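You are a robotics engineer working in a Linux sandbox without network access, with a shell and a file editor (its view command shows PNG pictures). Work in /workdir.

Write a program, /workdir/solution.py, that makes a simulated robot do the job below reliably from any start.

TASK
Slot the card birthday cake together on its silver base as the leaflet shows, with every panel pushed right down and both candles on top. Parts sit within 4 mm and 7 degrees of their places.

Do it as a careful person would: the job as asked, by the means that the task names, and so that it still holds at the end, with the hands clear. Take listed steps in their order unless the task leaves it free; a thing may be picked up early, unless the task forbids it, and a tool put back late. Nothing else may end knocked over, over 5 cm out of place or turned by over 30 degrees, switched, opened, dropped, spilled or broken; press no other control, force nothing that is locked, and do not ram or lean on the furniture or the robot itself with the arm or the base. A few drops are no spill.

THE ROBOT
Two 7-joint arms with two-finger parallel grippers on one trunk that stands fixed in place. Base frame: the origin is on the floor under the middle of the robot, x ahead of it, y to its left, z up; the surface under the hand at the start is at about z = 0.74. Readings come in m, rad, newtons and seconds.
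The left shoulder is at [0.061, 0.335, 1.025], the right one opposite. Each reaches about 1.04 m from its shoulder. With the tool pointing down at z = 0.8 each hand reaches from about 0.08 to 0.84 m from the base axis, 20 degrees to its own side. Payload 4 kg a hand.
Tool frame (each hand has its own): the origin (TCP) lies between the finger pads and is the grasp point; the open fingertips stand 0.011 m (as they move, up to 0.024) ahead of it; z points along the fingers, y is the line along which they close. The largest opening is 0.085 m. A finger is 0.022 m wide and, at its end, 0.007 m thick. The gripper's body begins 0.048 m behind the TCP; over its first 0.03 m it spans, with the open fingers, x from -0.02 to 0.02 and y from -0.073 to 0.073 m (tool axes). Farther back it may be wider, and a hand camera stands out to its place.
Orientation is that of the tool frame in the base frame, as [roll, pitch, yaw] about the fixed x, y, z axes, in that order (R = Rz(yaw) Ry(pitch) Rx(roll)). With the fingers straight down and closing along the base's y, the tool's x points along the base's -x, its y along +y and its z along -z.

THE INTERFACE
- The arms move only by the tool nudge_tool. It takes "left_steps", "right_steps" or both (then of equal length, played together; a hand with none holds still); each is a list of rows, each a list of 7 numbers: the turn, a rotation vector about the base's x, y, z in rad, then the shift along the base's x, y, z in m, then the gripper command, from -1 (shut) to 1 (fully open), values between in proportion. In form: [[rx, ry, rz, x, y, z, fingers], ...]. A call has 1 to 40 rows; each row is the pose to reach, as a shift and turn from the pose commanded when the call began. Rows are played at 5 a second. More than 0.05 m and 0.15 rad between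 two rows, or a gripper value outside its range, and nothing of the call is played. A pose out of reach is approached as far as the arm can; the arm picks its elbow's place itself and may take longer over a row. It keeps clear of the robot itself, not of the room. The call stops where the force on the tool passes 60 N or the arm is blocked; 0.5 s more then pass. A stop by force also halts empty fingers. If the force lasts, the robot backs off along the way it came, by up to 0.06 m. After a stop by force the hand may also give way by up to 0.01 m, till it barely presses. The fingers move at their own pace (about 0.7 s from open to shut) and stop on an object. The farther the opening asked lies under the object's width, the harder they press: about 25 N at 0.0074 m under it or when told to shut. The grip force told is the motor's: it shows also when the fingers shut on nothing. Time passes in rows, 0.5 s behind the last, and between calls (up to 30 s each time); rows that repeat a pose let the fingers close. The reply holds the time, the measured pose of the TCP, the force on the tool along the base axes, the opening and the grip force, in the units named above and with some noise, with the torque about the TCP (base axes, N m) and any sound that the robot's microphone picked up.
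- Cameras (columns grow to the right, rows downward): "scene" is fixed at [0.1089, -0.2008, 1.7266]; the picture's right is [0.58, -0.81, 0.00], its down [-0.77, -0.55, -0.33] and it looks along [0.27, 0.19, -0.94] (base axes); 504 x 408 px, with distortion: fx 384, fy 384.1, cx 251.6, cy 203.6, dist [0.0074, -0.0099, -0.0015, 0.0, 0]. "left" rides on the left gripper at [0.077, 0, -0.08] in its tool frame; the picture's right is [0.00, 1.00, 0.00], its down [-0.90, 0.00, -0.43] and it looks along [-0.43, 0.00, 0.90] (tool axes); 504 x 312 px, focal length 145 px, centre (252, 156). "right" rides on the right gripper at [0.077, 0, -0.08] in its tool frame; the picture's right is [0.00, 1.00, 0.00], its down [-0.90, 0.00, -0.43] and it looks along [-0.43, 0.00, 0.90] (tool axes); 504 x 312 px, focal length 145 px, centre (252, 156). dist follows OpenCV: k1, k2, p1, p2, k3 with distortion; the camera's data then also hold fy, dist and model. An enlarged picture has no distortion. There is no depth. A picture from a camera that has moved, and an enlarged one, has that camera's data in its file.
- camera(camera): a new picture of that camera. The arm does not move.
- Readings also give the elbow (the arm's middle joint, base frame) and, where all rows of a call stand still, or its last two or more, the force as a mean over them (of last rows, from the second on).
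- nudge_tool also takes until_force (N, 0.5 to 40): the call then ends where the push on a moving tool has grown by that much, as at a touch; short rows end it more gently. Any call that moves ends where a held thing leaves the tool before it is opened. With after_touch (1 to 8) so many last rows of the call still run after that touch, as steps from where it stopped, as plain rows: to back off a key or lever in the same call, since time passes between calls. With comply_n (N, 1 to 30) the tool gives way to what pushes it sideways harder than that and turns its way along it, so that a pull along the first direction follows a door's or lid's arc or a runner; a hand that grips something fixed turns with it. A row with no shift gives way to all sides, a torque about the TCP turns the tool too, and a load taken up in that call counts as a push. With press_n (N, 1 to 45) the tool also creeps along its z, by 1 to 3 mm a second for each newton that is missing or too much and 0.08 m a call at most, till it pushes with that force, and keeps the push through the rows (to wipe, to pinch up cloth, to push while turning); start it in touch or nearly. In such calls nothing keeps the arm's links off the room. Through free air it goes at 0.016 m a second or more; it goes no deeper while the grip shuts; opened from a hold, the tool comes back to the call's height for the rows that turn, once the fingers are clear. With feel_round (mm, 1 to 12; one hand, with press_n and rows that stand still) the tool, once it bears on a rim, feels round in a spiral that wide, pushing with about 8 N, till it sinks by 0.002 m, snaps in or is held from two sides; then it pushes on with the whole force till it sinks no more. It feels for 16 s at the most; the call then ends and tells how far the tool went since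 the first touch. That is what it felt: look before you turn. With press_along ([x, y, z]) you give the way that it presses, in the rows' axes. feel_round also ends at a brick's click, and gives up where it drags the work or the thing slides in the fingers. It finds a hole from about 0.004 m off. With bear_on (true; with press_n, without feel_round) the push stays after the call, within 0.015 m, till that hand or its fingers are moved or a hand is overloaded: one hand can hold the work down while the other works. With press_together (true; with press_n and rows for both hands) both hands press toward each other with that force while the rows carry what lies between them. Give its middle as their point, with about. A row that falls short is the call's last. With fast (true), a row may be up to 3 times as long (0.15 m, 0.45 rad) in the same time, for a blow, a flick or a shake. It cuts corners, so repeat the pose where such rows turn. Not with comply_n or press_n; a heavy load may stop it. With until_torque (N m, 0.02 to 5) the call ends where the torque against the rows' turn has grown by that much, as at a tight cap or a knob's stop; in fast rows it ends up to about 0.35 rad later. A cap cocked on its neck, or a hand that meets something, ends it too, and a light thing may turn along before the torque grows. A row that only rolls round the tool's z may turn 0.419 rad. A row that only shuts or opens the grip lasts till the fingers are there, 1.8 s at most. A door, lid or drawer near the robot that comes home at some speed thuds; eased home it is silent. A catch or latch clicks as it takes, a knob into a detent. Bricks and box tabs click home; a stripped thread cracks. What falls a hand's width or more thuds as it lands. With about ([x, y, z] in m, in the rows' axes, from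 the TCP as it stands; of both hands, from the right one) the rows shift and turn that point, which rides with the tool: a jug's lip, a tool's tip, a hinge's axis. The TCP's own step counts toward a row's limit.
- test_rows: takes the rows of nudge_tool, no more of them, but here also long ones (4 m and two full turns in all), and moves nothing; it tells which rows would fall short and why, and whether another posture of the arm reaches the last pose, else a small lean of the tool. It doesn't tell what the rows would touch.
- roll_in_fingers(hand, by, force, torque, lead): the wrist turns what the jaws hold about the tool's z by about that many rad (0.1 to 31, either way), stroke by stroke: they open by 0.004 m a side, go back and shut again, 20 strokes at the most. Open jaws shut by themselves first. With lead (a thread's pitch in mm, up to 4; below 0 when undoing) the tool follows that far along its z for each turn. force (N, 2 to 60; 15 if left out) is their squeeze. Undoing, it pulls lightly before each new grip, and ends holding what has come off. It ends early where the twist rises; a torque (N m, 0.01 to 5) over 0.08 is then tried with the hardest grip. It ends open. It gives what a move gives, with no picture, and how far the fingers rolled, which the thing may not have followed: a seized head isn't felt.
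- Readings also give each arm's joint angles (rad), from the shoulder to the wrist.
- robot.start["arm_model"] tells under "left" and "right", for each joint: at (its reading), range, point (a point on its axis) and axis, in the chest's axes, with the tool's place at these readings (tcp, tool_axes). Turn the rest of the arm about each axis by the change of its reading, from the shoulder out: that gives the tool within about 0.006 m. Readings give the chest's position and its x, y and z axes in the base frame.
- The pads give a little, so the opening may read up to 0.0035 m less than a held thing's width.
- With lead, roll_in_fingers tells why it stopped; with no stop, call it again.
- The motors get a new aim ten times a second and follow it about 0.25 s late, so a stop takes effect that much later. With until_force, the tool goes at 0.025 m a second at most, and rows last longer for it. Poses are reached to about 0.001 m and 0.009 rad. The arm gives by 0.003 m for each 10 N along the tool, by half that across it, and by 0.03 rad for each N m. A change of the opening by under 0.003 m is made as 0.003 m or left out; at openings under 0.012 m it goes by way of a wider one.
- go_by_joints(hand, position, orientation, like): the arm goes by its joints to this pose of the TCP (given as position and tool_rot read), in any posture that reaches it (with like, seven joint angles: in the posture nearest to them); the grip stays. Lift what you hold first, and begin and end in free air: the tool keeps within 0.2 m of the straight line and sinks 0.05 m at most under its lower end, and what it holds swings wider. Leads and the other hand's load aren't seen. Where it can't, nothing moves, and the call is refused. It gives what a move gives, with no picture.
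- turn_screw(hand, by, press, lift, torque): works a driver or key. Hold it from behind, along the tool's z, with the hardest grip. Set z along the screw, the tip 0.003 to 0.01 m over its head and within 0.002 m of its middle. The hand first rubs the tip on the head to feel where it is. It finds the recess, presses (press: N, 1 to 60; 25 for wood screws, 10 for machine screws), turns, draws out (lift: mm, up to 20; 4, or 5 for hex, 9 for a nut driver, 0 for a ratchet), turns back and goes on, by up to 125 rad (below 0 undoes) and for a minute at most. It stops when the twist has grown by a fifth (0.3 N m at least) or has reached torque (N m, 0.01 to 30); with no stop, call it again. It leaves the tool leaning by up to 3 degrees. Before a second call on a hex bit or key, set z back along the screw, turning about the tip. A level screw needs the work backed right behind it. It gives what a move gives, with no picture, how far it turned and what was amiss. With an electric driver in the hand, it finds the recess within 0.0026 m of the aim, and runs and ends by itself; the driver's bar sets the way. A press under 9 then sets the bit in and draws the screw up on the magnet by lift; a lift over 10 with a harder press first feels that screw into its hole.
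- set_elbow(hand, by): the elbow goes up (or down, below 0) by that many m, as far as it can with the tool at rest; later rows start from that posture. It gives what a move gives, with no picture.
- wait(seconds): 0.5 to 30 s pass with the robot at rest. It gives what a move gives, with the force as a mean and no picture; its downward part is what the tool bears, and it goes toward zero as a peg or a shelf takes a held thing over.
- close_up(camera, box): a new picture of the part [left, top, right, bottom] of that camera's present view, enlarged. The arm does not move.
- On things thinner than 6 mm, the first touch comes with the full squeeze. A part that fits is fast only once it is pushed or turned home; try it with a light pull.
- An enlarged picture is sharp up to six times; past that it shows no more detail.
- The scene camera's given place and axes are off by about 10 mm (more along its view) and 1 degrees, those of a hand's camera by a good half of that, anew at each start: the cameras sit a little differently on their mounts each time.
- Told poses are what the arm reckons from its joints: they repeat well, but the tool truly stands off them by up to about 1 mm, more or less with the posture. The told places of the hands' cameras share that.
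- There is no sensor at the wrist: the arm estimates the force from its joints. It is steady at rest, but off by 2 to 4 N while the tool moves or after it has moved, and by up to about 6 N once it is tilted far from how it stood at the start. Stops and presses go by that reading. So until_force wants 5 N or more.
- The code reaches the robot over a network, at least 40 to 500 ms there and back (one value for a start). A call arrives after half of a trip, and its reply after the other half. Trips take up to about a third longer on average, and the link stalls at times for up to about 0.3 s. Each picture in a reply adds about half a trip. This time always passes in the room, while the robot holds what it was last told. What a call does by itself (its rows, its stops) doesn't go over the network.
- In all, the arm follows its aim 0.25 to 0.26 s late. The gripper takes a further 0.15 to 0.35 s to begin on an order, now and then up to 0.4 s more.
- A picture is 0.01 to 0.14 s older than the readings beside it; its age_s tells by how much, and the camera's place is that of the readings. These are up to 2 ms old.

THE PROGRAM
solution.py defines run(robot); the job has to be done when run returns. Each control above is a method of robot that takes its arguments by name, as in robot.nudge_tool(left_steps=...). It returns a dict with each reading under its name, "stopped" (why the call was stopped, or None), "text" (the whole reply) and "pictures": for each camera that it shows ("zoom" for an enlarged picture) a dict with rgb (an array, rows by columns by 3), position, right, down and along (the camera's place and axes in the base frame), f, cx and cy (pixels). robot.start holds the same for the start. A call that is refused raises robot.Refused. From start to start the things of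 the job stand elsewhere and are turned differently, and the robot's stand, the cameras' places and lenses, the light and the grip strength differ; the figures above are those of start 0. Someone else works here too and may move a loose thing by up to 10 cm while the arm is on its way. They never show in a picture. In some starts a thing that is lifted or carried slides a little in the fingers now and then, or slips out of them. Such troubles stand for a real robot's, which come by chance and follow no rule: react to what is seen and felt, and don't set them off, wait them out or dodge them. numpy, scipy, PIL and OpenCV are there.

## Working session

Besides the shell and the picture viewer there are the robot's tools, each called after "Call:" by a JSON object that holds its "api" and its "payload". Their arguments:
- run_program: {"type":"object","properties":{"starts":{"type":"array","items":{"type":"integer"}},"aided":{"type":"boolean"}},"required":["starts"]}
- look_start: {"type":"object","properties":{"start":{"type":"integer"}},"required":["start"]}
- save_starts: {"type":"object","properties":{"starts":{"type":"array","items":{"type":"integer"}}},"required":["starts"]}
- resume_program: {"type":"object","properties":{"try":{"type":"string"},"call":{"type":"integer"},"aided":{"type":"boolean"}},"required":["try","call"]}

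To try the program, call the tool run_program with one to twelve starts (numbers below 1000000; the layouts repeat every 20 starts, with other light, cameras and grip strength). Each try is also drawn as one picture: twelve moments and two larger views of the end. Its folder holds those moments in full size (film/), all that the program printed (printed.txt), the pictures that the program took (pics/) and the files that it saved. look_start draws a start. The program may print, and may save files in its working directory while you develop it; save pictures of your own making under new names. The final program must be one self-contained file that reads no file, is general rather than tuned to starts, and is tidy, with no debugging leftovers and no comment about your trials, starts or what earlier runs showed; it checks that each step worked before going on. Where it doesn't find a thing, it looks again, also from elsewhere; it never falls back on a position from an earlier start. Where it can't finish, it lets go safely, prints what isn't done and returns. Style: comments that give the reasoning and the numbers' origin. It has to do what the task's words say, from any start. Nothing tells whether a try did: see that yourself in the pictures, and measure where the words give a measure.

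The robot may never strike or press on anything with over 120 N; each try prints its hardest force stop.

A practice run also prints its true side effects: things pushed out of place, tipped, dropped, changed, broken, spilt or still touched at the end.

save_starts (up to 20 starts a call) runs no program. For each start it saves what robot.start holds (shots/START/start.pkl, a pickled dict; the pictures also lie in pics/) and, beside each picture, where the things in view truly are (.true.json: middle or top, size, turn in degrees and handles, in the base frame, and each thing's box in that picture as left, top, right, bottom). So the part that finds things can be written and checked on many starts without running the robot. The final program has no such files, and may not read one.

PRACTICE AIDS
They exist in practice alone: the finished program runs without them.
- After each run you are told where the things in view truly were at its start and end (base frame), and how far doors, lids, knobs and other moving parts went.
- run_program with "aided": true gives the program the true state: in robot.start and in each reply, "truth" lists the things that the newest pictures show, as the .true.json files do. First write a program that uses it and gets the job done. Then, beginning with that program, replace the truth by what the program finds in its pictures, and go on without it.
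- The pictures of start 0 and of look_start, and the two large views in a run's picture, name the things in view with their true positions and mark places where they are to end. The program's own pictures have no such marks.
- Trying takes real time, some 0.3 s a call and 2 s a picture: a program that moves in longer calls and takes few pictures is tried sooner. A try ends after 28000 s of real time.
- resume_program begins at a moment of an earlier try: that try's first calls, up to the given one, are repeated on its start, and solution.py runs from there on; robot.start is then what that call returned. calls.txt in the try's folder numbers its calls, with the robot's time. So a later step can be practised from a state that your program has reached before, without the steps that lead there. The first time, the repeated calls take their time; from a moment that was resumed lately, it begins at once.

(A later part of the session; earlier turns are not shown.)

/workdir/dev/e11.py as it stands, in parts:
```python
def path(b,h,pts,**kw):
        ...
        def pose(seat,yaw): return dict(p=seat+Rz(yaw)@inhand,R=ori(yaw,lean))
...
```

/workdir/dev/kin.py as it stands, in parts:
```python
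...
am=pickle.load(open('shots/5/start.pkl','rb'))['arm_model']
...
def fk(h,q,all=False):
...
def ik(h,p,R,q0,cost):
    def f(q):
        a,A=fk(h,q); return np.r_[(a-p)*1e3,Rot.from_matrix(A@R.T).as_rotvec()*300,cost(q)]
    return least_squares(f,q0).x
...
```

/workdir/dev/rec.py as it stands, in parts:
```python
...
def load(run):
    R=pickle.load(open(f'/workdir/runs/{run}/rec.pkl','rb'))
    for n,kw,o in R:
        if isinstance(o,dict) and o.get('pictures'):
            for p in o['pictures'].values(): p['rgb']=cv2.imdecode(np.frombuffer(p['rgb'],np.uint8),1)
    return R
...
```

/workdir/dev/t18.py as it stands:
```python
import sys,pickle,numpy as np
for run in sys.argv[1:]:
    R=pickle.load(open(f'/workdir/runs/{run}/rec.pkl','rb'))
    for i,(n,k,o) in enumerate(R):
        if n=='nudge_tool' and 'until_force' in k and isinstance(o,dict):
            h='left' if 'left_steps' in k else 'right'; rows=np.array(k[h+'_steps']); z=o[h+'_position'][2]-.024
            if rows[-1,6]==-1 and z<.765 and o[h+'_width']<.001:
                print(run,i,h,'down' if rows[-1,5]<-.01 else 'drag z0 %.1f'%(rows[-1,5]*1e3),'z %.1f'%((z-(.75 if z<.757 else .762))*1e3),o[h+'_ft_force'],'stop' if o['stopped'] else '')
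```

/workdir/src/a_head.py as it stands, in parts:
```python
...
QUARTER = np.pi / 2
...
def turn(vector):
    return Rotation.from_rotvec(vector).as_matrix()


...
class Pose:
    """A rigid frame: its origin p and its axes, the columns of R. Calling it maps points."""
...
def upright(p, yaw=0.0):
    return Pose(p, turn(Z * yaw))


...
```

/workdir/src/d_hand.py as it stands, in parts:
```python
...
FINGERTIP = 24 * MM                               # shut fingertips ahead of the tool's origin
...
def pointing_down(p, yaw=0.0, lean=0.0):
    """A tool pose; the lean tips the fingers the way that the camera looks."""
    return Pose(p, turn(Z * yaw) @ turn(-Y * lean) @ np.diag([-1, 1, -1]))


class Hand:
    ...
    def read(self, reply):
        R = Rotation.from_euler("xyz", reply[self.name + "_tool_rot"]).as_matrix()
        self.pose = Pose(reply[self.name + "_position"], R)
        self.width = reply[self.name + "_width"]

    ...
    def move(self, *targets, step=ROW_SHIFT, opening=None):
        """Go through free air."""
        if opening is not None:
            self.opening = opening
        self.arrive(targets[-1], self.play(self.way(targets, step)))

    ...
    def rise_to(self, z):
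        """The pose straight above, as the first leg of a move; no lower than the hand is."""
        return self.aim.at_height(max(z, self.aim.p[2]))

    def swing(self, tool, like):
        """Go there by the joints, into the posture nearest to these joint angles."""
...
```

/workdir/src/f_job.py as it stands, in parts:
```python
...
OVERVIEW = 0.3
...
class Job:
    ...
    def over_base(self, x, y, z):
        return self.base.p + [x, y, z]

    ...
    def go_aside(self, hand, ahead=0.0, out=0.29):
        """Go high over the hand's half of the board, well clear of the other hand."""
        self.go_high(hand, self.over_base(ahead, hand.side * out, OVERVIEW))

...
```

```bash
cd /workdir && python dev/t18.py 033_start1 033_start7 034_start1 034_start7; python - <<'E'
import pickle
for r in ('034_start1','034_start7'):
    R=pickle.load(open(f'runs/{r}/rec.pkl','rb'))
    for i,(n,k,o) in list(enumerate(R))[-12:]:
        if isinstance(o,dict) and 'right_position' in o: print(i,n,o['right_position'],o['right_tool_rot'],o['right_joint angles'],o['right_width'],o['right_elbow'])
        else: print(i,n,k,o if isinstance(o,str) else '')
    print(R[0][2]['arm_model']['right'] if r.endswith('7') else '')
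E
```

```text
033_start1 109 left down z 2.9 [-0.6, 0.0, -0.6] 
034_start1 116 left down z -0.2 [-1.2, 0.9, 9.3] 
034_start1 117 left drag z0 3.1 z -0.9 [1.3, 0.8, 0.1] 
034_start1 125 right down z -0.5 [0.6, -0.5, 2.1] stop
034_start1 132 right down z -0.4 [1.4, -1.3, 1.7] stop
034_start1 139 right down z -0.4 [-0.8, -0.3, 1.9] stop
034_start1 146 right down z -0.3 [0.5, 0.3, 1.2] stop
034_start1 153 right down z -0.4 [0.4, -0.7, 2.6] stop
034_start1 160 right down z -0.3 [0.2, -2.4, 5.9] 
034_start1 161 right drag z0 3.0 z 1.4 [3.4, -0.3, 5.0] 
034_start1 166 right down z 5.6 [-0.1, -1.0, 2.2] stop
034_start1 173 right down z -0.3 [-3.6, 0.6, 5.5] 
034_start1 174 right drag z0 3.0 z 0.5 [-1.2, 1.4, 1.6] stop
034_start1 179 right down z -0.4 [-2.9, -0.6, 5.7] 
034_start1 180 right drag z0 2.9 z 1.5 [1.8, 1.1, 3.7] stop
034_start1 187 right down z -0.5 [-1.1, -1.4, 5.1] 
034_start1 188 right drag z0 2.8 z 1.6 [0.3, 0.7, -1.2] stop
034_start1 193 right down z 5.8 [-0.7, 1.7, 1.3] stop
034_start1 200 right down z 5.9 [-0.2, -1.5, 2.2] stop
034_start1 207 right down z 5.8 [-0.9, -0.8, 1.2] stop
034_start1 214 right down z -0.4 [-1.7, -0.7, 7.3] 
034_start1 215 right drag z0 2.9 z -0.3 [-0.7, 0.7, 0.6] stop
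034_start1 222 right down z -0.2 [0.0, -0.5, 7.4] 
034_start1 223 right drag z0 3.1 z -0.3 [1.7, -2.1, 4.3] 
034_start1 228 right down z -0.4 [-1.0, 0.3, 5.6] 
034_start1 229 right drag z0 2.9 z 2.1 [0.4, 0.2, 0.2] stop
034_start1 234 right down z -0.3 [-1.1, -1.5, 6.2] 
034_start1 235 right drag z0 3.0 z -0.3 [0.3, -0.1, 0.0] stop
034_start1 240 right down z -6.7 [1.1, 1.7, -0.4] 
034_start1 241 right drag z0 1.0 z -5.8 [0.8, 1.1, -1.3] 
034_start7 95 left down z -0.3 [-1.2, -0.5, 5.5] 
034_start7 96 left drag z0 2.8 z -1.0 [0.7, -1.8, 0.5] 
034_start7 101 left down z 2.9 [-0.2, -1.0, 0.3] 
034_start7 102 left drag z0 1.0 z 4.4 [0.2, -0.8, -0.2] 
034_start7 109 left down z -0.3 [-1.7, -0.4, 8.0] 
034_start7 110 left drag z0 2.8 z 0.3 [0.5, -1.7, 2.5] 
034_start7 115 left down z -0.4 [-2.4, -0.5, 6.4] 
034_start7 116 left drag z0 2.7 z 1.2 [1.4, -1.1, 4.4] 
034_start7 121 left down z -0.4 [-0.5, 0.2, 6.4] 
034_start7 122 left drag z0 2.7 z -0.1 [0.7, -0.9, 2.8] 
034_start7 129 left down z -0.1 [0.0, -0.7, 0.5] stop
034_start7 130 left drag z0 -0.5 z -1.0 [0.6, -0.7, -0.2] 
034_start7 135 left down z -0.5 [-0.3, -0.2, 7.1] 
034_start7 136 left drag z0 2.6 z -0.1 [2.0, 0.6, 2.0] 
034_start7 141 left down z -0.1 [0.3, -1.1, 0.2] stop
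034_start7 142 left drag z0 -0.5 z -0.2 [0.3, -1.3, 0.5] stop
244 close_up {'camera': 'right', 'box': [193.95924754231635, 27.33533668297278, 305.002777541001, 134.95584001523187]} 
245 go_by_joints [0.4626, -0.276, 1.0622] [-3.14, 0.002, -0.002] [0.176, 0.236, 0.061, 1.534, -0.017, 1.374, -0.115] 0.0 [0.158, -0.3179, 1.434]
246 go_by_joints [0.2607, 0.1344, 1.0815] [2.181, -0.004, 2.922] [1.035, 0.017, 0.063, 2.187, 1.609, -0.311, 0.18] 0.0 [0.069, -0.3259, 1.4451]
247 nudge_tool [0.2611, 0.1336, 0.789] [2.181, -0.004, 2.922] [1.236, 0.976, 0.351, 2.463, 0.436, -1.314, 1.382] 0.0128 [0.1798, -0.0021, 1.2587]
248 nudge_tool [0.2604, 0.1329, 0.7642] [2.18, -0.003, 2.922] [1.227, 1.065, 0.33, 2.445, 0.407, -1.381, 1.403] 0.0128 [0.19, 0.0151, 1.2271]
249 nudge_tool [0.2608, 0.1549, 0.7653] [2.182, -0.004, 2.922] [1.258, 1.038, 0.316, 2.388, 0.38, -1.293, 1.374] 0.0128 [0.177, 0.0139, 1.2372]
250 nudge_tool [0.2611, 0.1551, 0.7676] [2.169, -0.003, 2.922] [1.255, 1.04, 0.316, 2.393, 0.379, -1.312, 1.379] 0.0056 [0.178, 0.0139, 1.2359]
251 nudge_tool [0.2606, 0.1542, 0.8401] [2.182, -0.004, 2.922] [1.262, 0.771, 0.337, 2.428, 0.466, -1.079, 1.328] 0.0024 [0.155, -0.051, 1.3252]
252 nudge_tool [0.2608, 0.1545, 1.0625] [2.182, -0.004, 2.922] [1.112, 0.089, 0.106, 2.185, 1.351, -0.297, 0.421] 0.0024 [0.0822, -0.2979, 1.4439]
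253 go_by_joints {'hand': 'right', 'position': [0.4627577396446027, -0.2751659632862414, 1.062167736533058], 'like': [np.float64(0.14784395364695288), 0.3, 0, 1.6, 0, 1.3, 0], 'orientation': [3.141592653589793, 0.0, 2.220446049250313e-16]} it found no way there; nothing moved
254 go_by_joints {'hand': 'right', 'position': [0.4627577396446027, -0.2751659632862414, 1.062167736533058], 'like': [np.float64(0.14784395364695288), 0.3, 0, 1.6, 0, 1.3, 0], 'orientation': [3.141592653589793, 0.0, 2.220446049250313e-16]} it found no way there; nothing moved
255 go_by_joints [0.2607, 0.1543, 1.062] [2.182, -0.005, 2.922] [1.112, 0.091, 0.106, 2.187, 1.347, -0.297, 0.426] 0.0024 [0.0822, -0.2979, 1.4439]

146 go_by_joints [0.5597, -0.3853, 1.0624] [-3.138, -0.002, -0.003] [0.096, 0.473, 0.361, 1.204, -0.166, 1.489, 0.239] 0.0851 [0.2539, -0.317, 1.3982]
147 go_by_joints [0.5648, -0.275, 1.062] [-3.141, -0.001, -0.004] [0.318, 0.487, 0.37, 1.187, -0.171, 1.496, 0.023] 0.0851 [0.2511, -0.273, 1.3963]
148 go_by_joints [0.3581, 0.1122, 1.0817] [2.176, 0.0, 2.92] [1.401, 0.155, 0.834, 2.082, 1.677, -0.696, 0.264] 0.0851 [0.0791, -0.2619, 1.4399]
149 nudge_tool [0.359, 0.1121, 0.7889] [2.184, 0.0, 2.922] [1.15, 1.033, 0.656, 2.311, 0.766, -1.381, 1.168] 0.0137 [0.214, -0.0009, 1.237]
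150 nudge_tool [0.3593, 0.1118, 0.7649] [2.178, 0.001, 2.921] [1.129, 1.108, 0.618, 2.295, 0.716, -1.424, 1.206] 0.0133 [0.2271, 0.009, 1.21]
151 nudge_tool [0.3581, 0.1323, 0.7649] [2.181, 0.0, 2.922] [1.166, 1.091, 0.6, 2.255, 0.689, -1.356, 1.169] 0.0137 [0.2138, 0.0121, 1.216]
152 nudge_tool [0.3583, 0.1325, 0.766] [2.173, 0.0, 2.924] [1.162, 1.094, 0.599, 2.257, 0.686, -1.368, 1.175] 0.0056 [0.2151, 0.0121, 1.2149]
153 nudge_tool [0.3582, 0.1321, 0.8406] [2.182, 0.002, 2.921] [1.208, 0.862, 0.681, 2.29, 0.838, -1.216, 1.07] 0.0022 [0.1809, -0.0312, 1.2949]
154 nudge_tool [0.359, 0.1317, 1.0623] [2.18, 0.0, 2.922] [1.307, 0.216, 0.703, 2.079, 1.576, -0.672, 0.34] 0.0022 [0.0909, -0.2411, 1.4351]
155 go_by_joints {'hand': 'right', 'position': [0.56543941909447, -0.27523650903574504, 1.0623806614602653], 'like': [np.float64(0.117925364346955), 0.3, 0, 1.6, 0, 1.3, 0], 'orientation': [3.141592653589793, 0.0, 2.220446049250313e-16]} it found no way there; nothing moved
156 go_by_joints {'hand': 'right', 'position': [0.56543941909447, -0.27523650903574504, 1.0623806614602653], 'like': [np.float64(0.117925364346955), 0.3, 0, 1.6, 0, 1.3, 0], 'orientation': [3.141592653589793, 0.0, 2.220446049250313e-16]} it found no way there; nothing moved
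157 go_by_joints [0.3589, 0.1316, 1.0618] [2.182, 0.0, 2.922] [1.307, 0.218, 0.703, 2.079, 1.576, -0.674, 0.342] 0.0022 [0.091, -0.2399, 1.4351]
{'at': [-0.4297, 0.58224, -1.10305, 1.50412, 0.52308, 1.37706, 2.43369], 'range': [[-3.05433, 3.05433], [-2.19911, 2.19911], [-3.05433, 3.05433], [0.03491, 2.53073], [-3.05433, 3.05433], [-2.04204, 2.04204], [-3.05433, 3.05433]], 'point': [[0.06, -0.33, -0.1284], [0.0578, -0.3349, 0.0], [0.1603, -0.3889, 0.1757], [0.2623, -0.4325, 0.3546], [0.4147, -0.295, 0.3177], [0.4936, -0.2273, 0.2974], [0.4935, -0.227, 0.13]], 'axis': [[0.0, 0.0, 1.0], [0.4167, 0.9091, 0.0], [-0.4999, 0.2291, -0.8353], [-0.4898, 0.7206, 0.4908], [-0.746, -0.6377, 0.1918], [-0.6497, 0.7602, 0.0005], [-0.0002, -0.0009, 1.0]], 'slides': [False, False, False, False, False, False, False], 'tcp': [0.4935, -0.2269, -0.0121], 'tool_axes': [[-1.0, 0.0006, -0.0002], [0.0006, 1.0, 0.0009], [0.0002, 0.0009, -1.0]]}
```

```bash
cd /workdir && cat dev/kin.py; cat dev/k2.py | head -60
```

```text
import sys; sys.path.insert(0,'dev')
from lib0 import *
from scipy.optimize import least_squares
am=pickle.load(open('shots/5/start.pkl','rb'))['arm_model']
CH=np.array([0,0,1.0249])
def fk(h,q,all=False):
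    m=am[h]; R=np.eye(3); t=np.zeros(3); pts=[]
    for i in range(7):
        a=np.array(m['axis'][i]); a=a/np.linalg.norm(a); p=np.array(m['point'][i])
        pts.append(R@p+t+CH)
        Q=Rot.from_rotvec(a*(q[i]-m['at'][i])).as_matrix()
        t=t+R@(p-Q@p); R=R@Q
    out=R@m['tcp']+t+CH, R@np.array(m['tool_axes']).T
    return (*out,pts) if all else out
def ik(h,p,R,q0,cost):
    def f(q):
        a,A=fk(h,q); return np.r_[(a-p)*1e3,Rot.from_matrix(A@R.T).as_rotvec()*300,cost(q)]
    return least_squares(f,q0).x
if __name__=='__main__':
    for P,lean in (([0.278,-0.34,0.797],0),([0.278,-0.37,0.797],0.29),([0.328,-0.33,0.797],0),([0.334,-0.33,0.797],0),([0.275,-0.075,0.802],0)):
        for sw in (-1.2,-0.6,0,0.6,1.2):
            R=ori(-1.5*PI,lean)
            q=ik('right',np.array(P),R,[sw*0.8,0.5,sw,2.3,-sw*.7,0.7,-1.2],lambda q:[q[2]-sw])
            print(P,lean,sw,q.round(2),fk('right',q,1)[2][3].round(3))
import sys; sys.path.insert(0,'dev')
from kin import *
rng=np.array(am['left']['range'])
def solve(h,p,R,n=12):
    out=[]; r=np.random.default_rng(0)
    for k in range(n):
        q0=np.array([r.uniform(-2,2),r.uniform(0,1.2),r.uniform(-1.5,1.5),r.uniform(1,2.3),r.uniform(-1.5,1.5),r.uniform(0,1.6),r.uniform(-2.8,2.8)])
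        def f(q):
            a,A,P=fk(h,q,1); return np.r_[(a-p)*1e3,Rot.from_matrix(A@R.T).as_rotvec()*300,(1.45-P[3][2])*3]
        s=least_squares(f,q0,bounds=(rng[:,0]+.05,rng[:,1]-.05))
        if np.linalg.norm(s.fun[:6])<.5: out.append((fk(h,s.x,1)[2][3],s.x))
    return max(out,key=lambda e:e[0][2]) if out else None
for B in ((.415,-.035),(.415,.065),(.465,-.085),(.465,.015),(.515,.115),(.565,-.035),(.565,.065)):
  for h,s in (('right',1),('left',-1)):
    for yaw in (0,PI):
        R=Rx(s*PI/4)@ori(yaw)
        tip=np.array([B[0]-.2,B[1]+s*.17,.748]); p=tip-R[:,2]*.024
        o=solve(h,p,R,6)
        print(B,h,round(yaw,1),o and (o[0].round(2),o[1].round(2)))
```

```bash
cd /workdir && cat > dev/k3.py <<'E'
import sys; sys.path.insert(0,'dev')
from kin import *
for a,b in (([0.176, 0.236, 0.061, 1.534, -0.017, 1.374, -0.115],[1.035, 0.017, 0.063, 2.187, 1.609, -0.311, 0.18]),
            ([1.112, 0.089, 0.106, 2.185, 1.351, -0.297, 0.421],[0.176, 0.236, 0.061, 1.534, -0.017, 1.374, -0.115]),
            ([0.318, 0.487, 0.37, 1.187, -0.171, 1.496, 0.023],[1.401, 0.155, 0.834, 2.082, 1.677, -0.696, 0.264]),
            ([1.307, 0.216, 0.703, 2.079, 1.576, -0.672, 0.34],[0.318, 0.487, 0.37, 1.187, -0.171, 1.496, 0.023])):
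    a,b=np.array(a),np.array(b)
    P=np.array([fk('right',a+(b-a)*s)[0] for s in np.linspace(0,1,21)])
    d=(P[-1]-P[0])/np.linalg.norm(P[-1]-P[0]); off=P-P[0]; off-=np.outer(off@d,d)
    print(P[0].round(3),P[-1].round(3),'zmin',P[:,2].min().round(3),'off',np.linalg.norm(off,axis=1).max().round(3))
E
python dev/k3.py; python - <<'E'
import pickle
for r in ('034_start1',):
    R=pickle.load(open(f'/workdir/runs/{r}/rec.pkl','rb'))
    print(R[246][2]['text']); print(R[252][2]['text'])
E
```

```text
[ 0.463 -0.276  1.062] [0.261 0.134 1.082] zmin 1.057 off 0.187
[0.261 0.155 1.063] [ 0.463 -0.276  1.062] zmin 1.051 off 0.172
[ 0.565 -0.274  1.062] [0.359 0.113 1.083] zmin 1.06 off 0.216
[0.36  0.131 1.062] [ 0.565 -0.274  1.062] zmin 1.058 off 0.206
clock: 565.9
left_position: [0.56, 0.4145, 1.0617]
left_tool_rot: [-3.14, 0.004, 0.0]
left_ft_force: [0.0, -0.3, 0.5]
left_ft_torque: [-0.1, -0.02, 0.02]
left_width: 0.0
left_grasp_force: 34.3
left_joint angles: [0.061, 0.49, 0.403, 1.187, -0.183, 1.501, 0.312]
left_elbow: [0.2599, 0.324, 1.395]
right_position: [0.2607, 0.1344, 1.0815]
right_tool_rot: [2.181, -0.004, 2.922]
right_ft_force: [3.5, 1.4, -1.7]
right_ft_torque: [0.21, 0.68, 0.42]
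right_width: 0.0
right_grasp_force: 25.5
right_joint angles: [1.035, 0.017, 0.063, 2.187, 1.609, -0.311, 0.18]
right_elbow: [0.069, -0.3259, 1.4451]
chest position: [0.0, -0.0001, 1.0248]
chest axes: [[1.0, 0.0, 0.0], [0.0, 1.0, 0.0], [0.0, 0.0, 1.0]]
clock: 580.1
left_position: [0.56, 0.4146, 1.0618]
left_tool_rot: [-3.14, 0.004, 0.0]
left_ft_force: [0.6, 0.7, -0.4]
left_ft_torque: [-0.19, 0.01, 0.05]
left_width: 0.0
left_grasp_force: 34.4
left_joint angles: [0.061, 0.49, 0.403, 1.187, -0.183, 1.501, 0.312]
left_elbow: [0.2599, 0.324, 1.395]
right_position: [0.2608, 0.1545, 1.0625]
right_tool_rot: [2.182, -0.004, 2.922]
right_ft_force: [2.9, 0.5, -2.1]
right_ft_torque: [0.23, 0.53, 0.32]
right_width: 0.0024
right_grasp_force: 37.5
right_joint angles: [1.112, 0.089, 0.106, 2.185, 1.351, -0.297, 0.421]
right_elbow: [0.0822, -0.2979, 1.4439]
right joints allow a turn about the tool's z of: [3.491, -2.618]
chest position: [0.0, -0.0001, 1.0248]
chest axes: [[1.0, 0.0, 0.0], [0.0, 1.0, 0.0], [0.0, 0.0, 1.0]]
```

```bash
cd /workdir && cat > solution.py <<'E'
import numpy as np
from scipy.spatial.transform import Rotation as Ro
def show(r):
    print('   ',r['right_position'],r['right_tool_rot'],r['right_joint angles'],r['right_width'],r['stopped'])
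def run(robot):
    s=robot.start; show(s)
    p0=np.array(s['right_position']); R0=Ro.from_euler('xyz',s['right_tool_rot'])
    def rows(p,R,n=20):
        return [[*((R*R0.inv()).as_rotvec()*k/n),*((np.array(p)-p0)*k/n),-1] for k in range(1,n+1)]
    for yaw in (2.922,2.3,1.6,1.0,0.5):
        for p in ([.46,-.276,1.062],[.4,0,1.062],[.46,.15,1.062]):
            r=robot.test_rows(right_steps=rows(p,Ro.from_euler('xyz',[np.pi,0,yaw])))
            print(yaw,p,r['text'][:400].replace('\n',' | '))
    like=[0.148,0.3,0,1.6,0,1.3,0]
    for name,kw in (('high',dict(position=[.46,-.276,1.15],orientation=[np.pi,0,0],like=like)),
                    ('low',dict(position=[.46,-.276,1.0],orientation=[np.pi,0,0],like=like)),
                    ('mid',dict(position=[.46,0,1.062],orientation=[np.pi,0,0],like=like)),
                    ('yaw1',dict(position=[.46,-.276,1.062],orientation=[np.pi,0,1.57],like=like)),
                    ('yaw1mid',dict(position=[.46,0,1.062],orientation=[np.pi,0,1.57],like=like)),
                    ('nolike',dict(position=[.46,-.276,1.062],orientation=[np.pi,0,0]))):
        try:
            r=robot.go_by_joints(hand='right',**kw); print(name,'ok'); show(r); break
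        except robot.Refused as e: print(name,e)
E
```

```text
(no output)
```

Call:
{"api": "resume_program", "payload": {"try": "034_start1", "call": 252, "aided": true}}

```text
start 1: the program ran to its end; ended at 591 s after 21 calls; force stops 0; side effects: cake pink3 is still touched; picture: runs/035_start1/film.png
truly, at the start (base frame, m): low pink card panel middle [0.328, 0.305, 0.771], turned -90.0 degrees; medium pink card panel middle [0.497, 0.305, 0.785], turned -90.0 degrees; tall pink card panel middle [0.553, 0.305, 0.798], turned -90.0 degrees; medium pink card panel middle [0.441, 0.305, 0.785], turned -90.0 degrees; low pink card panel middle [0.384, 0.305, 0.771], turned -90.0 degrees; low cream card panel middle [0.384, -0.275, 0.767], turned -90.0 degrees; medium cream card panel middle [0.44, -0.275, 0.781], turned -90.0 degrees; tall cream card panel middle [0.552, -0.275, 0.794], turned -90.0 degrees; medium cream card panel middle [0.496, -0.275, 0.781], turned -90.0 degrees; low cream card panel middle [0.328, -0.275, 0.767], turned -90.0 degrees; card candle middle [0.325, 0.055, 0.777], turned -90.0 degrees; card candle middle [0.325, -0.025, 0.777], turned -90.0 degrees; slotted silver base middle [0.465, 0.015, 0.756], turned -90.0 degrees; blue project board middle [0.44, 0.015, 0.751], turned -90.0 degrees; birthday cake leaflet middle [0.76, 0.061, 0.873], turned -88.0 degrees
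truly, at the end (base frame, m): low pink card panel middle [0.328, 0.305, 0.771], turned -90.0 degrees; medium pink card panel middle [0.471, 0.021, 0.788], turned -79.0 degrees; tall pink card panel middle [0.442, 0.015, 0.801], turned -79.0 degrees; medium pink card panel middle [0.435, -0.276, 1.01], turned 0.0 degrees; low pink card panel middle [0.384, 0.305, 0.771], turned -90.0 degrees; low cream card panel middle [0.384, -0.275, 0.767], turned -90.0 degrees; medium cream card panel middle [0.44, -0.275, 0.781], turned -90.0 degrees; tall cream card panel middle [0.552, -0.275, 0.794], turned -90.0 degrees; medium cream card panel middle [0.496, -0.275, 0.781], turned -90.0 degrees; low cream card panel middle [0.328, -0.275, 0.767], turned -90.0 degrees; card candle middle [0.325, 0.055, 0.777], turned -90.0 degrees; card candle middle [0.325, -0.025, 0.777], turned -90.0 degrees; slotted silver base middle [0.442, 0.015, 0.756], turned -79.0 degrees; pack of backing boards middle [0.6, 0.705, 0.749], turned -2.0 degrees; blue project board middle [0.44, 0.015, 0.751], turned -90.0 degrees
    [0.2609, 0.1541, 1.0626] [2.182, -0.004, 2.922] [1.112, 0.089, 0.106, 2.185, 1.351, -0.297, 0.421] 0.0024 None
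2.922 [0.46, -0.276, 1.062] every row is in reach
2.922 [0.4, 0, 1.062] every row is in reach
2.922 [0.46, 0.15, 1.062] every row is in reach
2.3 [0.46, -0.276, 1.062] every row is in reach
2.3 [0.4, 0, 1.062] every row is in reach
2.3 [0.46, 0.15, 1.062] every row is in reach
1.6 [0.46, -0.276, 1.062] every row is in reach
1.6 [0.4, 0, 1.062] every row is in reach
1.6 [0.46, 0.15, 1.062] every row is in reach
1.0 [0.46, -0.276, 1.062] every row is in reach
1.0 [0.4, 0, 1.062] every row is in reach
1.0 [0.46, 0.15, 1.062] every row is in reach
0.5 [0.46, -0.276, 1.062] every row is in reach
0.5 [0.4, 0, 1.062] every row is in reach
0.5 [0.46, 0.15, 1.062] every row is in reach
high it found no way there; nothing moved
low it found no way there; nothing moved
mid it found no way there; nothing moved
yaw1 it found no way there; nothing moved
yaw1mid it found no way there; nothing moved
nolike ok
    [0.4596, -0.2763, 1.0618] [3.138, -0.002, -0.002] [1.082, 0.599, 1.611, 1.574, 2.546, -1.587, -2.618] 0.0024 None
```

```bash
cd /workdir && cat > dev/k3.py <<'E'
import sys; sys.path.insert(0,'dev')
from kin import *
a,b=np.array([1.112, 0.089, 0.106, 2.185, 1.351, -0.297, 0.421]),np.array([0.176, 0.236, 0.061, 1.534, -0.017, 1.374, -0.115])
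out=[]
for s in np.linspace(0,1,9):
    q=a+(b-a)*s; p,R=fk('right',q); e=Rot.from_matrix(R).as_euler('xyz')
    print(p.round(3),e.round(2),'tilt %.0f'%np.degrees(np.arccos(-R[2,2])),q.round(2)); out.append((p.round(4).tolist(),e.round(4).tolist(),q.round(3).tolist()))
open('solution.py','w').write('''
P=%r
def show(r):
    print('   ',r['right_position'],r['right_tool_rot'],r['right_joint angles'],r['right_width'],r['stopped'])
def run(robot):
    k=0
    while k<8:
        for j in range(8,k,-1):
            p,e,q=P[j]
            try:
                r=robot.go_by_joints(hand='right',position=p,orientation=e,like=q); print(k,j,'ok'); show(r); k=j; break
            except robot.Refused as e: print(k,j,e)
        else: return
'''%out)
E
python dev/k3.py
```

```text
[0.261 0.155 1.063] [ 2.18 -0.    2.92] tilt 55 [ 1.11  0.09  0.11  2.18  1.35 -0.3   0.42]
[0.384 0.117 1.079] [ 2.18 -0.07  2.51] tilt 55 [ 1.    0.11  0.1   2.1   1.18 -0.09  0.35]
[0.48  0.047 1.087] [ 2.22 -0.15  2.11] tilt 54 [0.88 0.13 0.09 2.02 1.01 0.12 0.29]
[ 0.541 -0.04   1.085] [ 2.3  -0.23  1.71] tilt 49 [0.76 0.14 0.09 1.94 0.84 0.33 0.22]
[ 0.565 -0.126  1.076] [ 2.44 -0.29  1.3 ] tilt 43 [0.64 0.16 0.08 1.86 0.67 0.54 0.15]
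[ 0.56  -0.198  1.064] [ 2.62 -0.3   0.91] tilt 34 [0.53 0.18 0.08 1.78 0.5  0.75 0.09]
[ 0.534 -0.247  1.054] [ 2.8  -0.25  0.55] tilt 24 [0.41 0.2  0.07 1.7  0.33 0.96 0.02]
[ 0.498 -0.271  1.052] [ 2.98 -0.15  0.24] tilt 12 [ 0.29  0.22  0.07  1.62  0.15  1.17 -0.05]
[ 0.463 -0.276  1.062] [-3.14  0.   -0.  ] tilt 0 [ 0.18  0.24  0.06  1.53 -0.02  1.37 -0.12]
```

Call:
{"api": "resume_program", "payload": {"try": "034_start1", "call": 252, "aided": true}}

```text
start 1: the program ran to its end; ended at 587 s after 8 calls; force stops 0; side effects: cake pink3 is still touched; picture: runs/036_start1/film.png
truly, at the start (base frame, m): low pink card panel middle [0.328, 0.305, 0.771], turned -90.0 degrees; medium pink card panel middle [0.497, 0.305, 0.785], turned -90.0 degrees; tall pink card panel middle [0.553, 0.305, 0.798], turned -90.0 degrees; medium pink card panel middle [0.441, 0.305, 0.785], turned -90.0 degrees; low pink card panel middle [0.384, 0.305, 0.771], turned -90.0 degrees; low cream card panel middle [0.384, -0.275, 0.767], turned -90.0 degrees; medium cream card panel middle [0.44, -0.275, 0.781], turned -90.0 degrees; tall cream card panel middle [0.552, -0.275, 0.794], turned -90.0 degrees; medium cream card panel middle [0.496, -0.275, 0.781], turned -90.0 degrees; low cream card panel middle [0.328, -0.275, 0.767], turned -90.0 degrees; card candle middle [0.325, 0.055, 0.777], turned -90.0 degrees; card candle middle [0.325, -0.025, 0.777], turned -90.0 degrees; slotted silver base middle [0.465, 0.015, 0.756], turned -90.0 degrees; blue project board middle [0.44, 0.015, 0.751], turned -90.0 degrees; birthday cake leaflet middle [0.76, 0.061, 0.873], turned -88.0 degrees
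truly, at the end (base frame, m): low pink card panel middle [0.328, 0.305, 0.771], turned -90.0 degrees; medium pink card panel middle [0.471, 0.021, 0.788], turned -79.0 degrees; tall pink card panel middle [0.442, 0.015, 0.801], turned -79.0 degrees; medium pink card panel middle [0.437, -0.275, 1.01], turned 0.0 degrees; low pink card panel middle [0.384, 0.305, 0.771], turned -90.0 degrees; low cream card panel middle [0.384, -0.275, 0.767], turned -90.0 degrees; medium cream card panel middle [0.44, -0.275, 0.781], turned -90.0 degrees; tall cream card panel middle [0.552, -0.275, 0.794], turned -90.0 degrees; medium cream card panel middle [0.496, -0.275, 0.781], turned -90.0 degrees; low cream card panel middle [0.328, -0.275, 0.767], turned -90.0 degrees; card candle middle [0.325, 0.055, 0.777], turned -90.0 degrees; card candle middle [0.325, -0.025, 0.777], turned -90.0 degrees; slotted silver base middle [0.442, 0.015, 0.756], turned -79.0 degrees; pack of backing boards middle [0.6, 0.705, 0.749], turned -2.0 degrees; blue project board middle [0.44, 0.015, 0.751], turned -90.0 degrees
0 8 it found no way there; nothing moved
0 7 it found no way there; nothing moved
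0 6 it found no way there; nothing moved
0 5 it found no way there; nothing moved
0 4 it found no way there; nothing moved
0 3 it found no way there; nothing moved
0 2 ok
    [0.4809, 0.0471, 1.0868] [2.213, -0.148, 2.105] [0.869, 0.127, 0.084, 2.021, 1.047, 0.124, 0.25] 0.0024 None
2 8 ok
    [0.4628, -0.2761, 1.0619] [-3.14, 0.004, -0.005] [0.173, 0.237, 0.059, 1.532, -0.017, 1.375, -0.119] 0.0024 None
```

```bash
cd /workdir && cat > solution.py <<'E'
import numpy as np
from scipy.spatial.transform import Rotation as Ro
def show(r):
    print('   ',r['right_position'],r['right_tool_rot'],r['right_joint angles'],r['right_width'],r['stopped'])
def run(robot):
    like=[0.148,0.3,0,1.6,0,1.3,0]
    for z in (1.11,1.16,1.21,1.26):
        r=robot.nudge_tool(right_steps=[[0,0,0,0,0,.025,-1],[0,0,0,0,0,.05,-1],[0,0,0,0,0,.05,-1]]); show(r)
        for p in ([.46,-.276,z],[.38,-.276,z],[.46,-.276,1.062]):
            try:
                r=robot.go_by_joints(hand='right',position=p,orientation=[np.pi,0,0],like=like); print(z,p,'ok'); show(r); return
            except robot.Refused as e: print(z,p,e)
E
```

```text
(no output)
```

Call:
{"api": "resume_program", "payload": {"try": "034_start1", "call": 252}}

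```text
start 1: the program ran to its end; ended at 586 s after 16 calls; force stops 0; side effects: cake pink3 is still touched; picture: runs/037_start1/film.png
truly, at the start (base frame, m): low pink card panel middle [0.328, 0.305, 0.771], turned -90.0 degrees; medium pink card panel middle [0.497, 0.305, 0.785], turned -90.0 degrees; tall pink card panel middle [0.553, 0.305, 0.798], turned -90.0 degrees; medium pink card panel middle [0.441, 0.305, 0.785], turned -90.0 degrees; low pink card panel middle [0.384, 0.305, 0.771], turned -90.0 degrees; low cream card panel middle [0.384, -0.275, 0.767], turned -90.0 degrees; medium cream card panel middle [0.44, -0.275, 0.781], turned -90.0 degrees; tall cream card panel middle [0.552, -0.275, 0.794], turned -90.0 degrees; medium cream card panel middle [0.496, -0.275, 0.781], turned -90.0 degrees; low cream card panel middle [0.328, -0.275, 0.767], turned -90.0 degrees; card candle middle [0.325, 0.055, 0.777], turned -90.0 degrees; card candle middle [0.325, -0.025, 0.777], turned -90.0 degrees; slotted silver base middle [0.465, 0.015, 0.756], turned -90.0 degrees; blue project board middle [0.44, 0.015, 0.751], turned -90.0 degrees; birthday cake leaflet middle [0.76, 0.061, 0.873], turned -88.0 degrees
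truly, at the end (base frame, m): low pink card panel middle [0.328, 0.305, 0.771], turned -90.0 degrees; medium pink card panel middle [0.471, 0.021, 0.788], turned -79.0 degrees; tall pink card panel middle [0.442, 0.015, 0.801], turned -79.0 degrees; medium pink card panel middle [0.294, 0.191, 1.232], turned 166.0 degrees; low pink card panel middle [0.384, 0.305, 0.771], turned -90.0 degrees; low cream card panel middle [0.384, -0.275, 0.767], turned -90.0 degrees; medium cream card panel middle [0.44, -0.275, 0.781], turned -90.0 degrees; tall cream card panel middle [0.552, -0.275, 0.794], turned -90.0 degrees; medium cream card panel middle [0.496, -0.275, 0.781], turned -90.0 degrees; low cream card panel middle [0.328, -0.275, 0.767], turned -90.0 degrees; card candle middle [0.325, 0.055, 0.777], turned -90.0 degrees; card candle middle [0.325, -0.025, 0.777], turned -90.0 degrees; pack of backing boards middle [0.6, 0.705, 0.749], turned -2.0 degrees
    [0.261, 0.1544, 1.1124] [2.182, -0.004, 2.922] [1.108, 0.01, 0.094, 2.077, 1.972, -0.304, -0.223] 0.0024 None
1.11 [0.46, -0.276, 1.11] it found no way there; nothing moved
1.11 [0.38, -0.276, 1.11] it found no way there; nothing moved
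1.11 [0.46, -0.276, 1.062] it found no way there; nothing moved
    [0.2608, 0.1538, 1.1623] [2.182, -0.004, 2.922] [1.087, -0.045, 0.07, 1.958, 2.382, -0.4, -0.656] 0.0024 None
1.16 [0.46, -0.276, 1.16] it found no way there; nothing moved
1.16 [0.38, -0.276, 1.16] it found no way there; nothing moved
1.16 [0.46, -0.276, 1.062] it found no way there; nothing moved
    [0.2611, 0.1538, 1.2119] [2.178, 0.002, 2.922] [1.047, -0.077, 0.03, 1.826, 2.585, -0.527, -0.88] 0.0024 None
1.21 [0.46, -0.276, 1.21] it found no way there; nothing moved
1.21 [0.38, -0.276, 1.21] it found no way there; nothing moved
1.21 [0.46, -0.276, 1.062] it found no way there; nothing moved
    [0.2609, 0.1539, 1.2618] [2.18, 0.0, 2.922] [1.014, -0.087, -0.002, 1.674, 2.695, -0.67, -1.016] 0.0024 None
1.26 [0.46, -0.276, 1.26] it found no way there; nothing moved
1.26 [0.38, -0.276, 1.26] it found no way there; nothing moved
1.26 [0.46, -0.276, 1.062] it found no way there; nothing moved
```

```bash
cd /workdir && cat > dev/k4.py <<'E'
import sys; sys.path.insert(0,'dev')
from kin import *
exec(open('src/a_head.py').read()); exec(open('src/d_hand.py').read())
def tool(B,side,z):
    tip=[B[0]-.185-.018,B[1]+side*.14,z]
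    R=turn(-Z*side*.22)@turn(X*side*np.radians(55))@pointing_down(tip).R
    return Pose(tip,R)*Pose([0,side*.0065,-FINGERTIP])
for B in ((.415,-.035),(.415,.065),(.465,-.085),(.515,.115),(.565,-.035),(.565,.065)):
  for h,s in (('right',1),):
    T=tool(B,s,.745); q=np.array([1.2,1.05,.33,2.4,-2.7,1.38,-1.7])
    print(B,T.p.round(3))
    for q3 in (0,.3,.6,.9,1.2,1.5,1.8):
        q=ik(h,T.p,T.R,q,lambda q:[q[2]-q3]); print('  ',q.round(2),fk(h,q,1)[2][3].round(2))
E
python dev/k4.py
```

```text
(0.415, -0.035) [0.209 0.089 0.764]
   [ 1.07  1.16 -0.    2.63 -2.91  1.59 -1.4 ] [0.25 0.01 1.19]
   [ 1.31  1.19  0.3   2.64 -2.85  1.67 -1.68] [0.17 0.05 1.18]
   [ 1.53  1.28  0.6   2.65 -2.81  1.76 -1.98] [0.08 0.07 1.14]
   [ 1.73  1.45  0.9   2.65 -2.79  1.87 -2.33] [-0.    0.08  1.07]
   [ 1.9   1.71  1.2   2.66 -2.82  2.   -2.75] [-0.07  0.07  0.96]
   [ 2.    2.03  1.5   2.66 -2.92  2.1  -3.24] [-0.09  0.02  0.83]
   [ 2.    2.34  1.8   2.66 -3.05  2.14 -3.72] [-0.05 -0.05  0.73]
(0.415, 0.065) [0.209 0.189 0.764]
   [ 1.24  1.01  0.    2.35 -3.04  1.18 -1.54] [0.18 0.01 1.25]
   [ 1.47  1.03  0.3   2.36 -2.95  1.22 -1.83] [0.1  0.03 1.24]
   [ 1.69  1.12  0.6   2.37 -2.87  1.28 -2.12] [0.02 0.05 1.21]
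   [ 1.9   1.28  0.9   2.37 -2.8   1.38 -2.45] [-0.06  0.06  1.14]
   [ 2.06  1.53  1.2   2.38 -2.77  1.51 -2.84] [-0.13  0.05  1.03]
   [ 2.15  1.87  1.5   2.38 -2.8   1.67 -3.28] [-0.15  0.01  0.9 ]
   [ 2.14  2.2   1.8   2.38 -2.88  1.78 -3.71] [-0.11 -0.04  0.77]
(0.465, -0.085) [0.259 0.039 0.764]
   [ 0.7   1.19 -0.    2.65 -2.62  1.55 -1.17] [ 0.36 -0.08  1.18]
   [ 0.94  1.21  0.3   2.66 -2.55  1.71 -1.42] [ 0.3  -0.02  1.17]
   [ 1.16  1.3   0.6   2.67 -2.51  1.88 -1.68] [0.23 0.04 1.13]
   [ 1.36  1.47  0.9   2.68 -2.52  2.09 -2.  ] [0.15 0.08 1.06]
   [ 1.53  1.73  1.2   2.68 -2.64  2.29 -2.43] [0.09 0.08 0.95]
   [ 1.63  2.05  1.5   2.68 -2.93  2.43 -3.04] [0.05 0.04 0.83]
   [ 1.63  2.35  1.8   2.68 -3.27  2.42 -3.66] [ 0.05 -0.03  0.73]
(0.515, 0.115) [0.309 0.239 0.764]
   [ 1.03  0.99  0.    2.08 -2.8   0.89 -1.6 ] [ 0.25 -0.03  1.26]
   [ 1.25  1.01  0.3   2.08 -2.71  0.98 -1.89] [0.18 0.01 1.25]
   [ 1.46  1.09  0.6   2.09 -2.64  1.1  -2.16] [0.11 0.04 1.22]
   [ 1.65  1.24  0.9   2.1  -2.62  1.25 -2.45] [0.04 0.07 1.16]
   [ 1.79  1.47  1.2   2.1  -2.64  1.43 -2.79] [-0.02  0.08  1.06]
   [ 1.88  1.77  1.5   2.1  -2.74  1.6  -3.17] [-0.05  0.07  0.93]
   [ 1.87  2.08  1.8   2.1  -2.89  1.72 -3.56] [-0.03  0.02  0.82]
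(0.565, -0.035) [0.359 0.089 0.764]
   [ 0.61  1.    0.    2.32 -2.48  1.1  -1.43] [ 0.35 -0.13  1.25]
   [ 0.84  1.02  0.3   2.33 -2.41  1.27 -1.65] [ 0.3  -0.06  1.24]
   [ 1.07  1.11  0.6   2.34 -2.39  1.46 -1.87] [ 0.25 -0.    1.21]
   [ 1.27  1.27  0.9   2.34 -2.41  1.68 -2.11] [0.19 0.05 1.14]
   [ 1.43  1.52  1.2   2.35 -2.52  1.93 -2.44] [0.13 0.08 1.04]
   [ 1.52  1.86  1.5   2.35 -2.76  2.14 -2.9 ] [0.09 0.07 0.9 ]
   [ 1.51  2.18  1.8   2.35 -3.1   2.22 -3.44] [0.09 0.01 0.78]
(0.565, 0.065) [0.359 0.189 0.764]
   [ 0.84  0.99 -0.    2.11 -2.62  0.92 -1.6 ] [ 0.3  -0.07  1.26]
   [ 1.06  1.01  0.3   2.12 -2.54  1.06 -1.85] [ 0.24 -0.02  1.25]
   [ 1.27  1.09  0.6   2.13 -2.51  1.21 -2.09] [0.18 0.03 1.22]
   [ 1.46  1.24  0.9   2.13 -2.52  1.4  -2.36] [0.11 0.07 1.16]
   [ 1.61  1.48  1.2   2.14 -2.59  1.6  -2.67] [0.05 0.09 1.06]
   [ 1.7   1.78  1.5   2.14 -2.74  1.79 -3.06] [0.02 0.08 0.93]
   [ 1.69  2.09  1.8   2.14 -2.96  1.89 -3.47] [0.03 0.03 0.81]
```

```bash
cd /workdir && cat > dev/k5.py <<'E'
import sys,json,glob; sys.path.insert(0,'dev')
from kin import *
exec(open('src/a_head.py').read()); exec(open('src/d_hand.py').read())
Bs=[]
for s in range(20):
    T=json.load(open(glob.glob(f'shots/{s}/**/*scene*.true.json',recursive=True)[0]))
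    T=T if isinstance(T,list) else T.get('things',T)
    b=[t for t in T if 'slotted' in t['name']][0]['centre']; l=[t for t in T if 'leaflet' in t['name']]
    print(s,np.round(b[:2],3),[ (np.round(np.array(t['centre'])[:2]-b[:2],3),t['size'],t['yaw']) for t in l],[(t['name'],np.round(np.array(t['centre'])[:2]-b[:2],2).tolist()) for t in T if not any(k in t['name'] for k in('card ','leaflet','slotted','blue'))])
print([t for t in T if 'blue' in t['name']])
E
python dev/k5.py
```

```text
0 [ 0.515 -0.035] [] []
1 [0.465 0.015] [(array([0.295, 0.046]), [0.42, 0.193, 0.265], -88.0)] []
2 [0.465 0.015] [(array([ 0.286, -0.111]), [0.42, 0.193, 0.265], -83.0)] []
3 [0.465 0.015] [(array([ 0.282, -0.084]), [0.42, 0.193, 0.265], -98.0)] []
4 [0.415 0.065] [(array([0.269, 0.068]), [0.42, 0.193, 0.265], -90.0)] []
5 [ 0.415 -0.035] [(array([0.273, 0.129]), [0.42, 0.193, 0.265], -94.0)] []
6 [ 0.465 -0.035] [(array([0.267, 0.003]), [0.42, 0.193, 0.265], -87.0)] []
7 [0.565 0.015] [(array([ 0.286, -0.062]), [0.42, 0.193, 0.265], -95.0)] []
8 [0.565 0.015] [(array([ 0.252, -0.003]), [0.42, 0.193, 0.265], -90.0)] []
9 [0.465 0.015] [(array([0.279, 0.011]), [0.42, 0.193, 0.265], -84.0)] []
10 [ 0.565 -0.035] [(array([ 0.294, -0.083]), [0.42, 0.193, 0.265], -78.0)] []
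11 [ 0.465 -0.085] [(array([0.3  , 0.062]), [0.42, 0.193, 0.265], -76.0)] []
12 [0.515 0.115] [(array([0.291, 0.038]), [0.42, 0.193, 0.265], -85.0)] []
13 [0.515 0.065] [(array([ 0.291, -0.001]), [0.42, 0.193, 0.265], -90.0)] []
14 [0.415 0.015] [(array([0.29 , 0.059]), [0.42, 0.193, 0.265], -83.0)] []
15 [0.515 0.065] [] []
16 [ 0.465 -0.035] [(array([0.259, 0.108]), [0.42, 0.193, 0.265], -91.0)] []
17 [0.565 0.065] [(array([ 0.294, -0.088]), [0.42, 0.193, 0.265], -95.0)] []
18 [0.565 0.065] [(array([0.298, 0.03 ]), [0.42, 0.193, 0.265], -97.0)] []
19 [0.465 0.015] [(array([ 0.303, -0.025]), [0.42, 0.193, 0.265], -92.0)] []
[{'name': 'blue project board', 'centre': [0.44, 0.015, 0.751], 'size': [0.8, 0.32, 0.022], 'yaw': -90.0, 'tilt': 0, 'foot_top_z': [0.74, 0.762], 'box': [53, 102, 424, 312]}]
```

```bash
cd /workdir && cat > dev/k4.py <<'E'
import sys; sys.path.insert(0,'dev')
from kin import *
exec(open('src/a_head.py').read()); exec(open('src/d_hand.py').read())
rng=np.array(am['left']['range'])
def tool(B,side,z,lean=55,flip=0):
    tip=[B[0]-.185-.018,B[1]+side*.14,z]
    R=turn(-Z*side*.22)@turn(X*side*np.radians(lean))@pointing_down(tip,flip).R
    return Pose(tip,R)*Pose([0,side*.0065,-FINGERTIP])
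def sols(h,T,n=25):
    r=np.random.default_rng(0); out=[]
    for k in range(n):
        q0=r.uniform(rng[:,0]*.8,rng[:,1]*.8); q0[1]=abs(q0[1])*.6; q0[2]*=.5
        def f(q):
            a,A=fk(h,q); m=np.minimum(q-rng[:,0],rng[:,1]-q)
            return np.r_[(a-T.p)*1e3,Rot.from_matrix(A@T.R.T).as_rotvec()*300,(.5-m).clip(0)*3,q[2]*.2]
        s=least_squares(f,q0,bounds=(rng[:,0]+.02,rng[:,1]-.02))
        if np.linalg.norm(s.fun[:6])<.5 and all(np.linalg.norm(s.x-o)>.3 for o in out): out.append(s.x)
    return out
if __name__=='__main__':
  for B in ((.415,-.035),(.465,-.085),(.465,.015),(.415,.065),(.565,.065)):
    T=tool(B,1,.745)
    print(B,T.p.round(3),T(-Z*.31).round(2))
    for q in sols('left',T): print('   ',q.round(2),fk('left',q,1)[2][3].round(2))
E
python dev/k4.py
```

```text
(0.415, -0.035) [0.209 0.089 0.764] [ 0.15 -0.16  0.94]Traceback (most recent call last):
  File "/workdir/dev/k4.py", line 23, in <module>
    for q in sols('left',T): print('   ',q.round(2),fk('left',q,1)[2][3].round(2))
             ~~~~^^^^^^^^^^
  File "/workdir/dev/k4.py", line 16, in sols
    s=least_squares(f,q0,bounds=(rng[:,0]+.02,rng[:,1]-.02))
    return func(*args, **kwargs)
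    raise ValueError("Initial guess is outside of provided bounds")
ValueError: Initial guess is outside of provided bounds
```

```bash
cd /workdir && sed -i 's/q0\[2\]\*=.5/q0[2]*=.5; q0[3]=1.6/' dev/k4.py && python dev/k4.py; python -c "
import pickle;am=pickle.load(open('shots/5/start.pkl','rb'))['arm_model'];print(am['left'])"
```

```text
(0.415, -0.035) [0.209 0.089 0.764] [ 0.15 -0.16  0.94]
    [ 1.38  1.07 -0.    1.65  0.34  1.35  1.74] [ 0.14 -0.03  1.23]
    [ 2.07  1.98  1.87  1.68 -0.94  1.98 -3.03] [-0.11 -0.01  0.85]
    [ 1.14  1.12 -0.39  1.64 -2.56 -1.49 -1.67] [ 0.22 -0.01  1.21]
    [-2.16 -1.17  2.56  1.67  0.73  1.57  1.36] [ 0.26 -0.    1.19]
    [-1.14 -1.99 -1.25  1.63 -0.96  1.98 -3.03] [-0.11 -0.01  0.85]
    [ 2.04  1.49  1.24  1.68  2.56 -1.5  -0.37] [-0.12 -0.05  1.05]
(0.465, -0.085) [0.259 0.039 0.764] [ 0.2  -0.21  0.94]
    [ 1.31  1.13 -0.    1.41  0.39  1.5   1.83] [ 0.16 -0.04  1.2 ]
    [ 1.16  1.16 -0.27  1.41 -2.58 -1.58 -1.47] [ 0.22 -0.02  1.19]
    [-2.16 -1.21  2.61  1.43  0.76  1.68  1.54] [ 0.26 -0.01  1.17]
    [ 1.89  1.51  1.25  1.44  2.59 -1.59 -0.4 ] [-0.06 -0.07  1.04]
    [-1.7  -1.16 -2.82  1.41 -2.94 -1.43 -1.08] [ 0.09 -0.06  1.19]
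(0.465, 0.015) [0.259 0.139 0.764] [ 0.2  -0.11  0.94]
    [ 1.25  1.03 -0.    1.79  0.46  1.24  1.74] [ 0.18 -0.01  1.24]
    [ 2.01  1.89  1.7   1.82 -0.88  1.7  -3.  ] [-0.1  -0.04  0.89]
    [ 1.12  1.05 -0.2   1.78 -2.56 -1.32 -1.54] [0.22 0.   1.23]
    [-2.36 -1.18  2.48  1.8   0.88  1.56  1.32] [0.32 0.04 1.19]
    [-1.19 -1.89 -1.42  1.76 -0.89  1.7  -2.99] [-0.1  -0.03  0.89]
    [ 1.96  1.5   1.25  1.81  2.56 -1.33 -0.23] [-0.09 -0.06  1.05]
(0.415, 0.065) [0.209 0.189 0.764] [ 0.15 -0.06  0.94]
    [ 1.33  1.   -0.    2.    0.42  1.09  1.64] [ 0.15 -0.01  1.25]
    [ 2.16  1.9   1.65  2.03 -0.87  1.65 -2.95] [-0.15 -0.01  0.88]
    [ 1.15  1.03 -0.26  1.99 -2.56 -1.19 -1.7 ] [0.21 0.   1.24]
    [-1.04 -1.9  -1.48  1.97 -0.88  1.66 -2.94] [-0.15 -0.    0.88]
    [ 2.07  1.44  1.17  2.02  2.56 -1.21 -0.27] [-0.13 -0.04  1.08]
(0.565, 0.065) [0.359 0.189 0.764] [ 0.3  -0.06  0.94]
    [ 1.01  1.03 -0.    1.8   0.67  1.2   1.81] [0.26 0.03 1.24]
    [ 1.77  1.91  1.71  1.83 -0.94  1.52 -2.84] [-0.01 -0.06  0.88]
    [ 1.01  1.03 -0.    1.8  -2.47 -1.19 -1.34] [0.26 0.03 1.24]
    [-1.43 -1.91 -1.4   1.77 -0.95  1.53 -2.83] [-0.   -0.06  0.88]
    [ 1.73  1.53  1.29  1.82  2.56 -1.15 -0.07] [ 0.   -0.09  1.04]
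{'at': [-0.20071, 0.49393, -0.73915, 1.47812, 0.33807, 1.30027, 2.57139], 'range': [[-3.05433, 3.05433], [-2.19911, 2.19911], [-3.05433, 3.05433], [0.03491, 2.53073], [-3.05433, 3.05433], [-2.04204, 2.04204], [-3.05433, 3.05433]], 'point': [[0.06, 0.33, -0.1284], [0.0589, 0.3353, 0.0], [0.1554, 0.3614, 0.1852], [0.2503, 0.3759, 0.3725], [0.4167, 0.2623, 0.3188], [0.5026, 0.2071, 0.2905], [0.5025, 0.207, 0.1231]], 'axis': [[0.0, 0.0, -1.0], [-0.1993, 0.9799, 0.0], [0.4645, 0.0945, 0.8805], [0.434, 0.8424, -0.3193], [0.8116, -0.5194, -0.2673], [0.5391, 0.8422, 0.0002], [0.0, 0.0003, -1.0]], 'slides': [False, False, False, False, False, False, False], 'tcp': [0.5025, 0.207, -0.019], 'tool_axes': [[-1.0, -0.0008, 0.0], [-0.0008, 1.0, 0.0003], [0.0, 0.0003, -1.0]]}
```

```bash
cd /workdir && cat > dev/x5.py <<'E'

def run(robot):
    job=Job(robot)
    B=[t for t in robot.start['truth'] if 'slotted' in t['name']][0]['centre']
    job.base=upright([B[0],B[1],.762])
    def show(tag,h):
        r=robot.wait(seconds=.5); print(tag,h.name,np.round(r[h.name+'_joint angles'],2).tolist(),np.round(r[h.name+'_elbow'],2).tolist(),np.round((h.pose.p-h.aim.p)*1e3).tolist())
    for hand in job.hands:
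        other=[h for h in job.hands if h is not hand][0]; side=hand.side
        try:
            job.go_aside(other,.56-B[0],.4); job.go_aside(hand)
            def tool(y,z):
                tip=[B[0]-.185-.018,B[1]+side*y,z]
                R=turn(-Z*side*.22)@turn(X*side*np.radians(55))@pointing_down(tip).R
                return Pose(tip,R)*Pose([0,side*.0065,-FINGERTIP])
            hand.swing(tool(.085,1.0),[1.2,.4,0,1.6,.5,.5,1.7]); show('hi',hand)
            hand.move(tool(.085,.76),opening=.013); show('lo',hand)
            hand.move(tool(.17,.76)); show('in',hand)
            hand.move(tool(.17,1.0))
            hand.move(pointing_down(job.over_base(0,side*.2,OVERVIEW),side*QUARTER)); show('back',hand)
        except (Trouble,robot.Refused) as e: print('FAIL',hand.name,e); show('fail',hand); hand.move(hand.rise_to(1.0))
E
cat src/*.py dev/x5.py > solution.py
```

```text
(no output)
```

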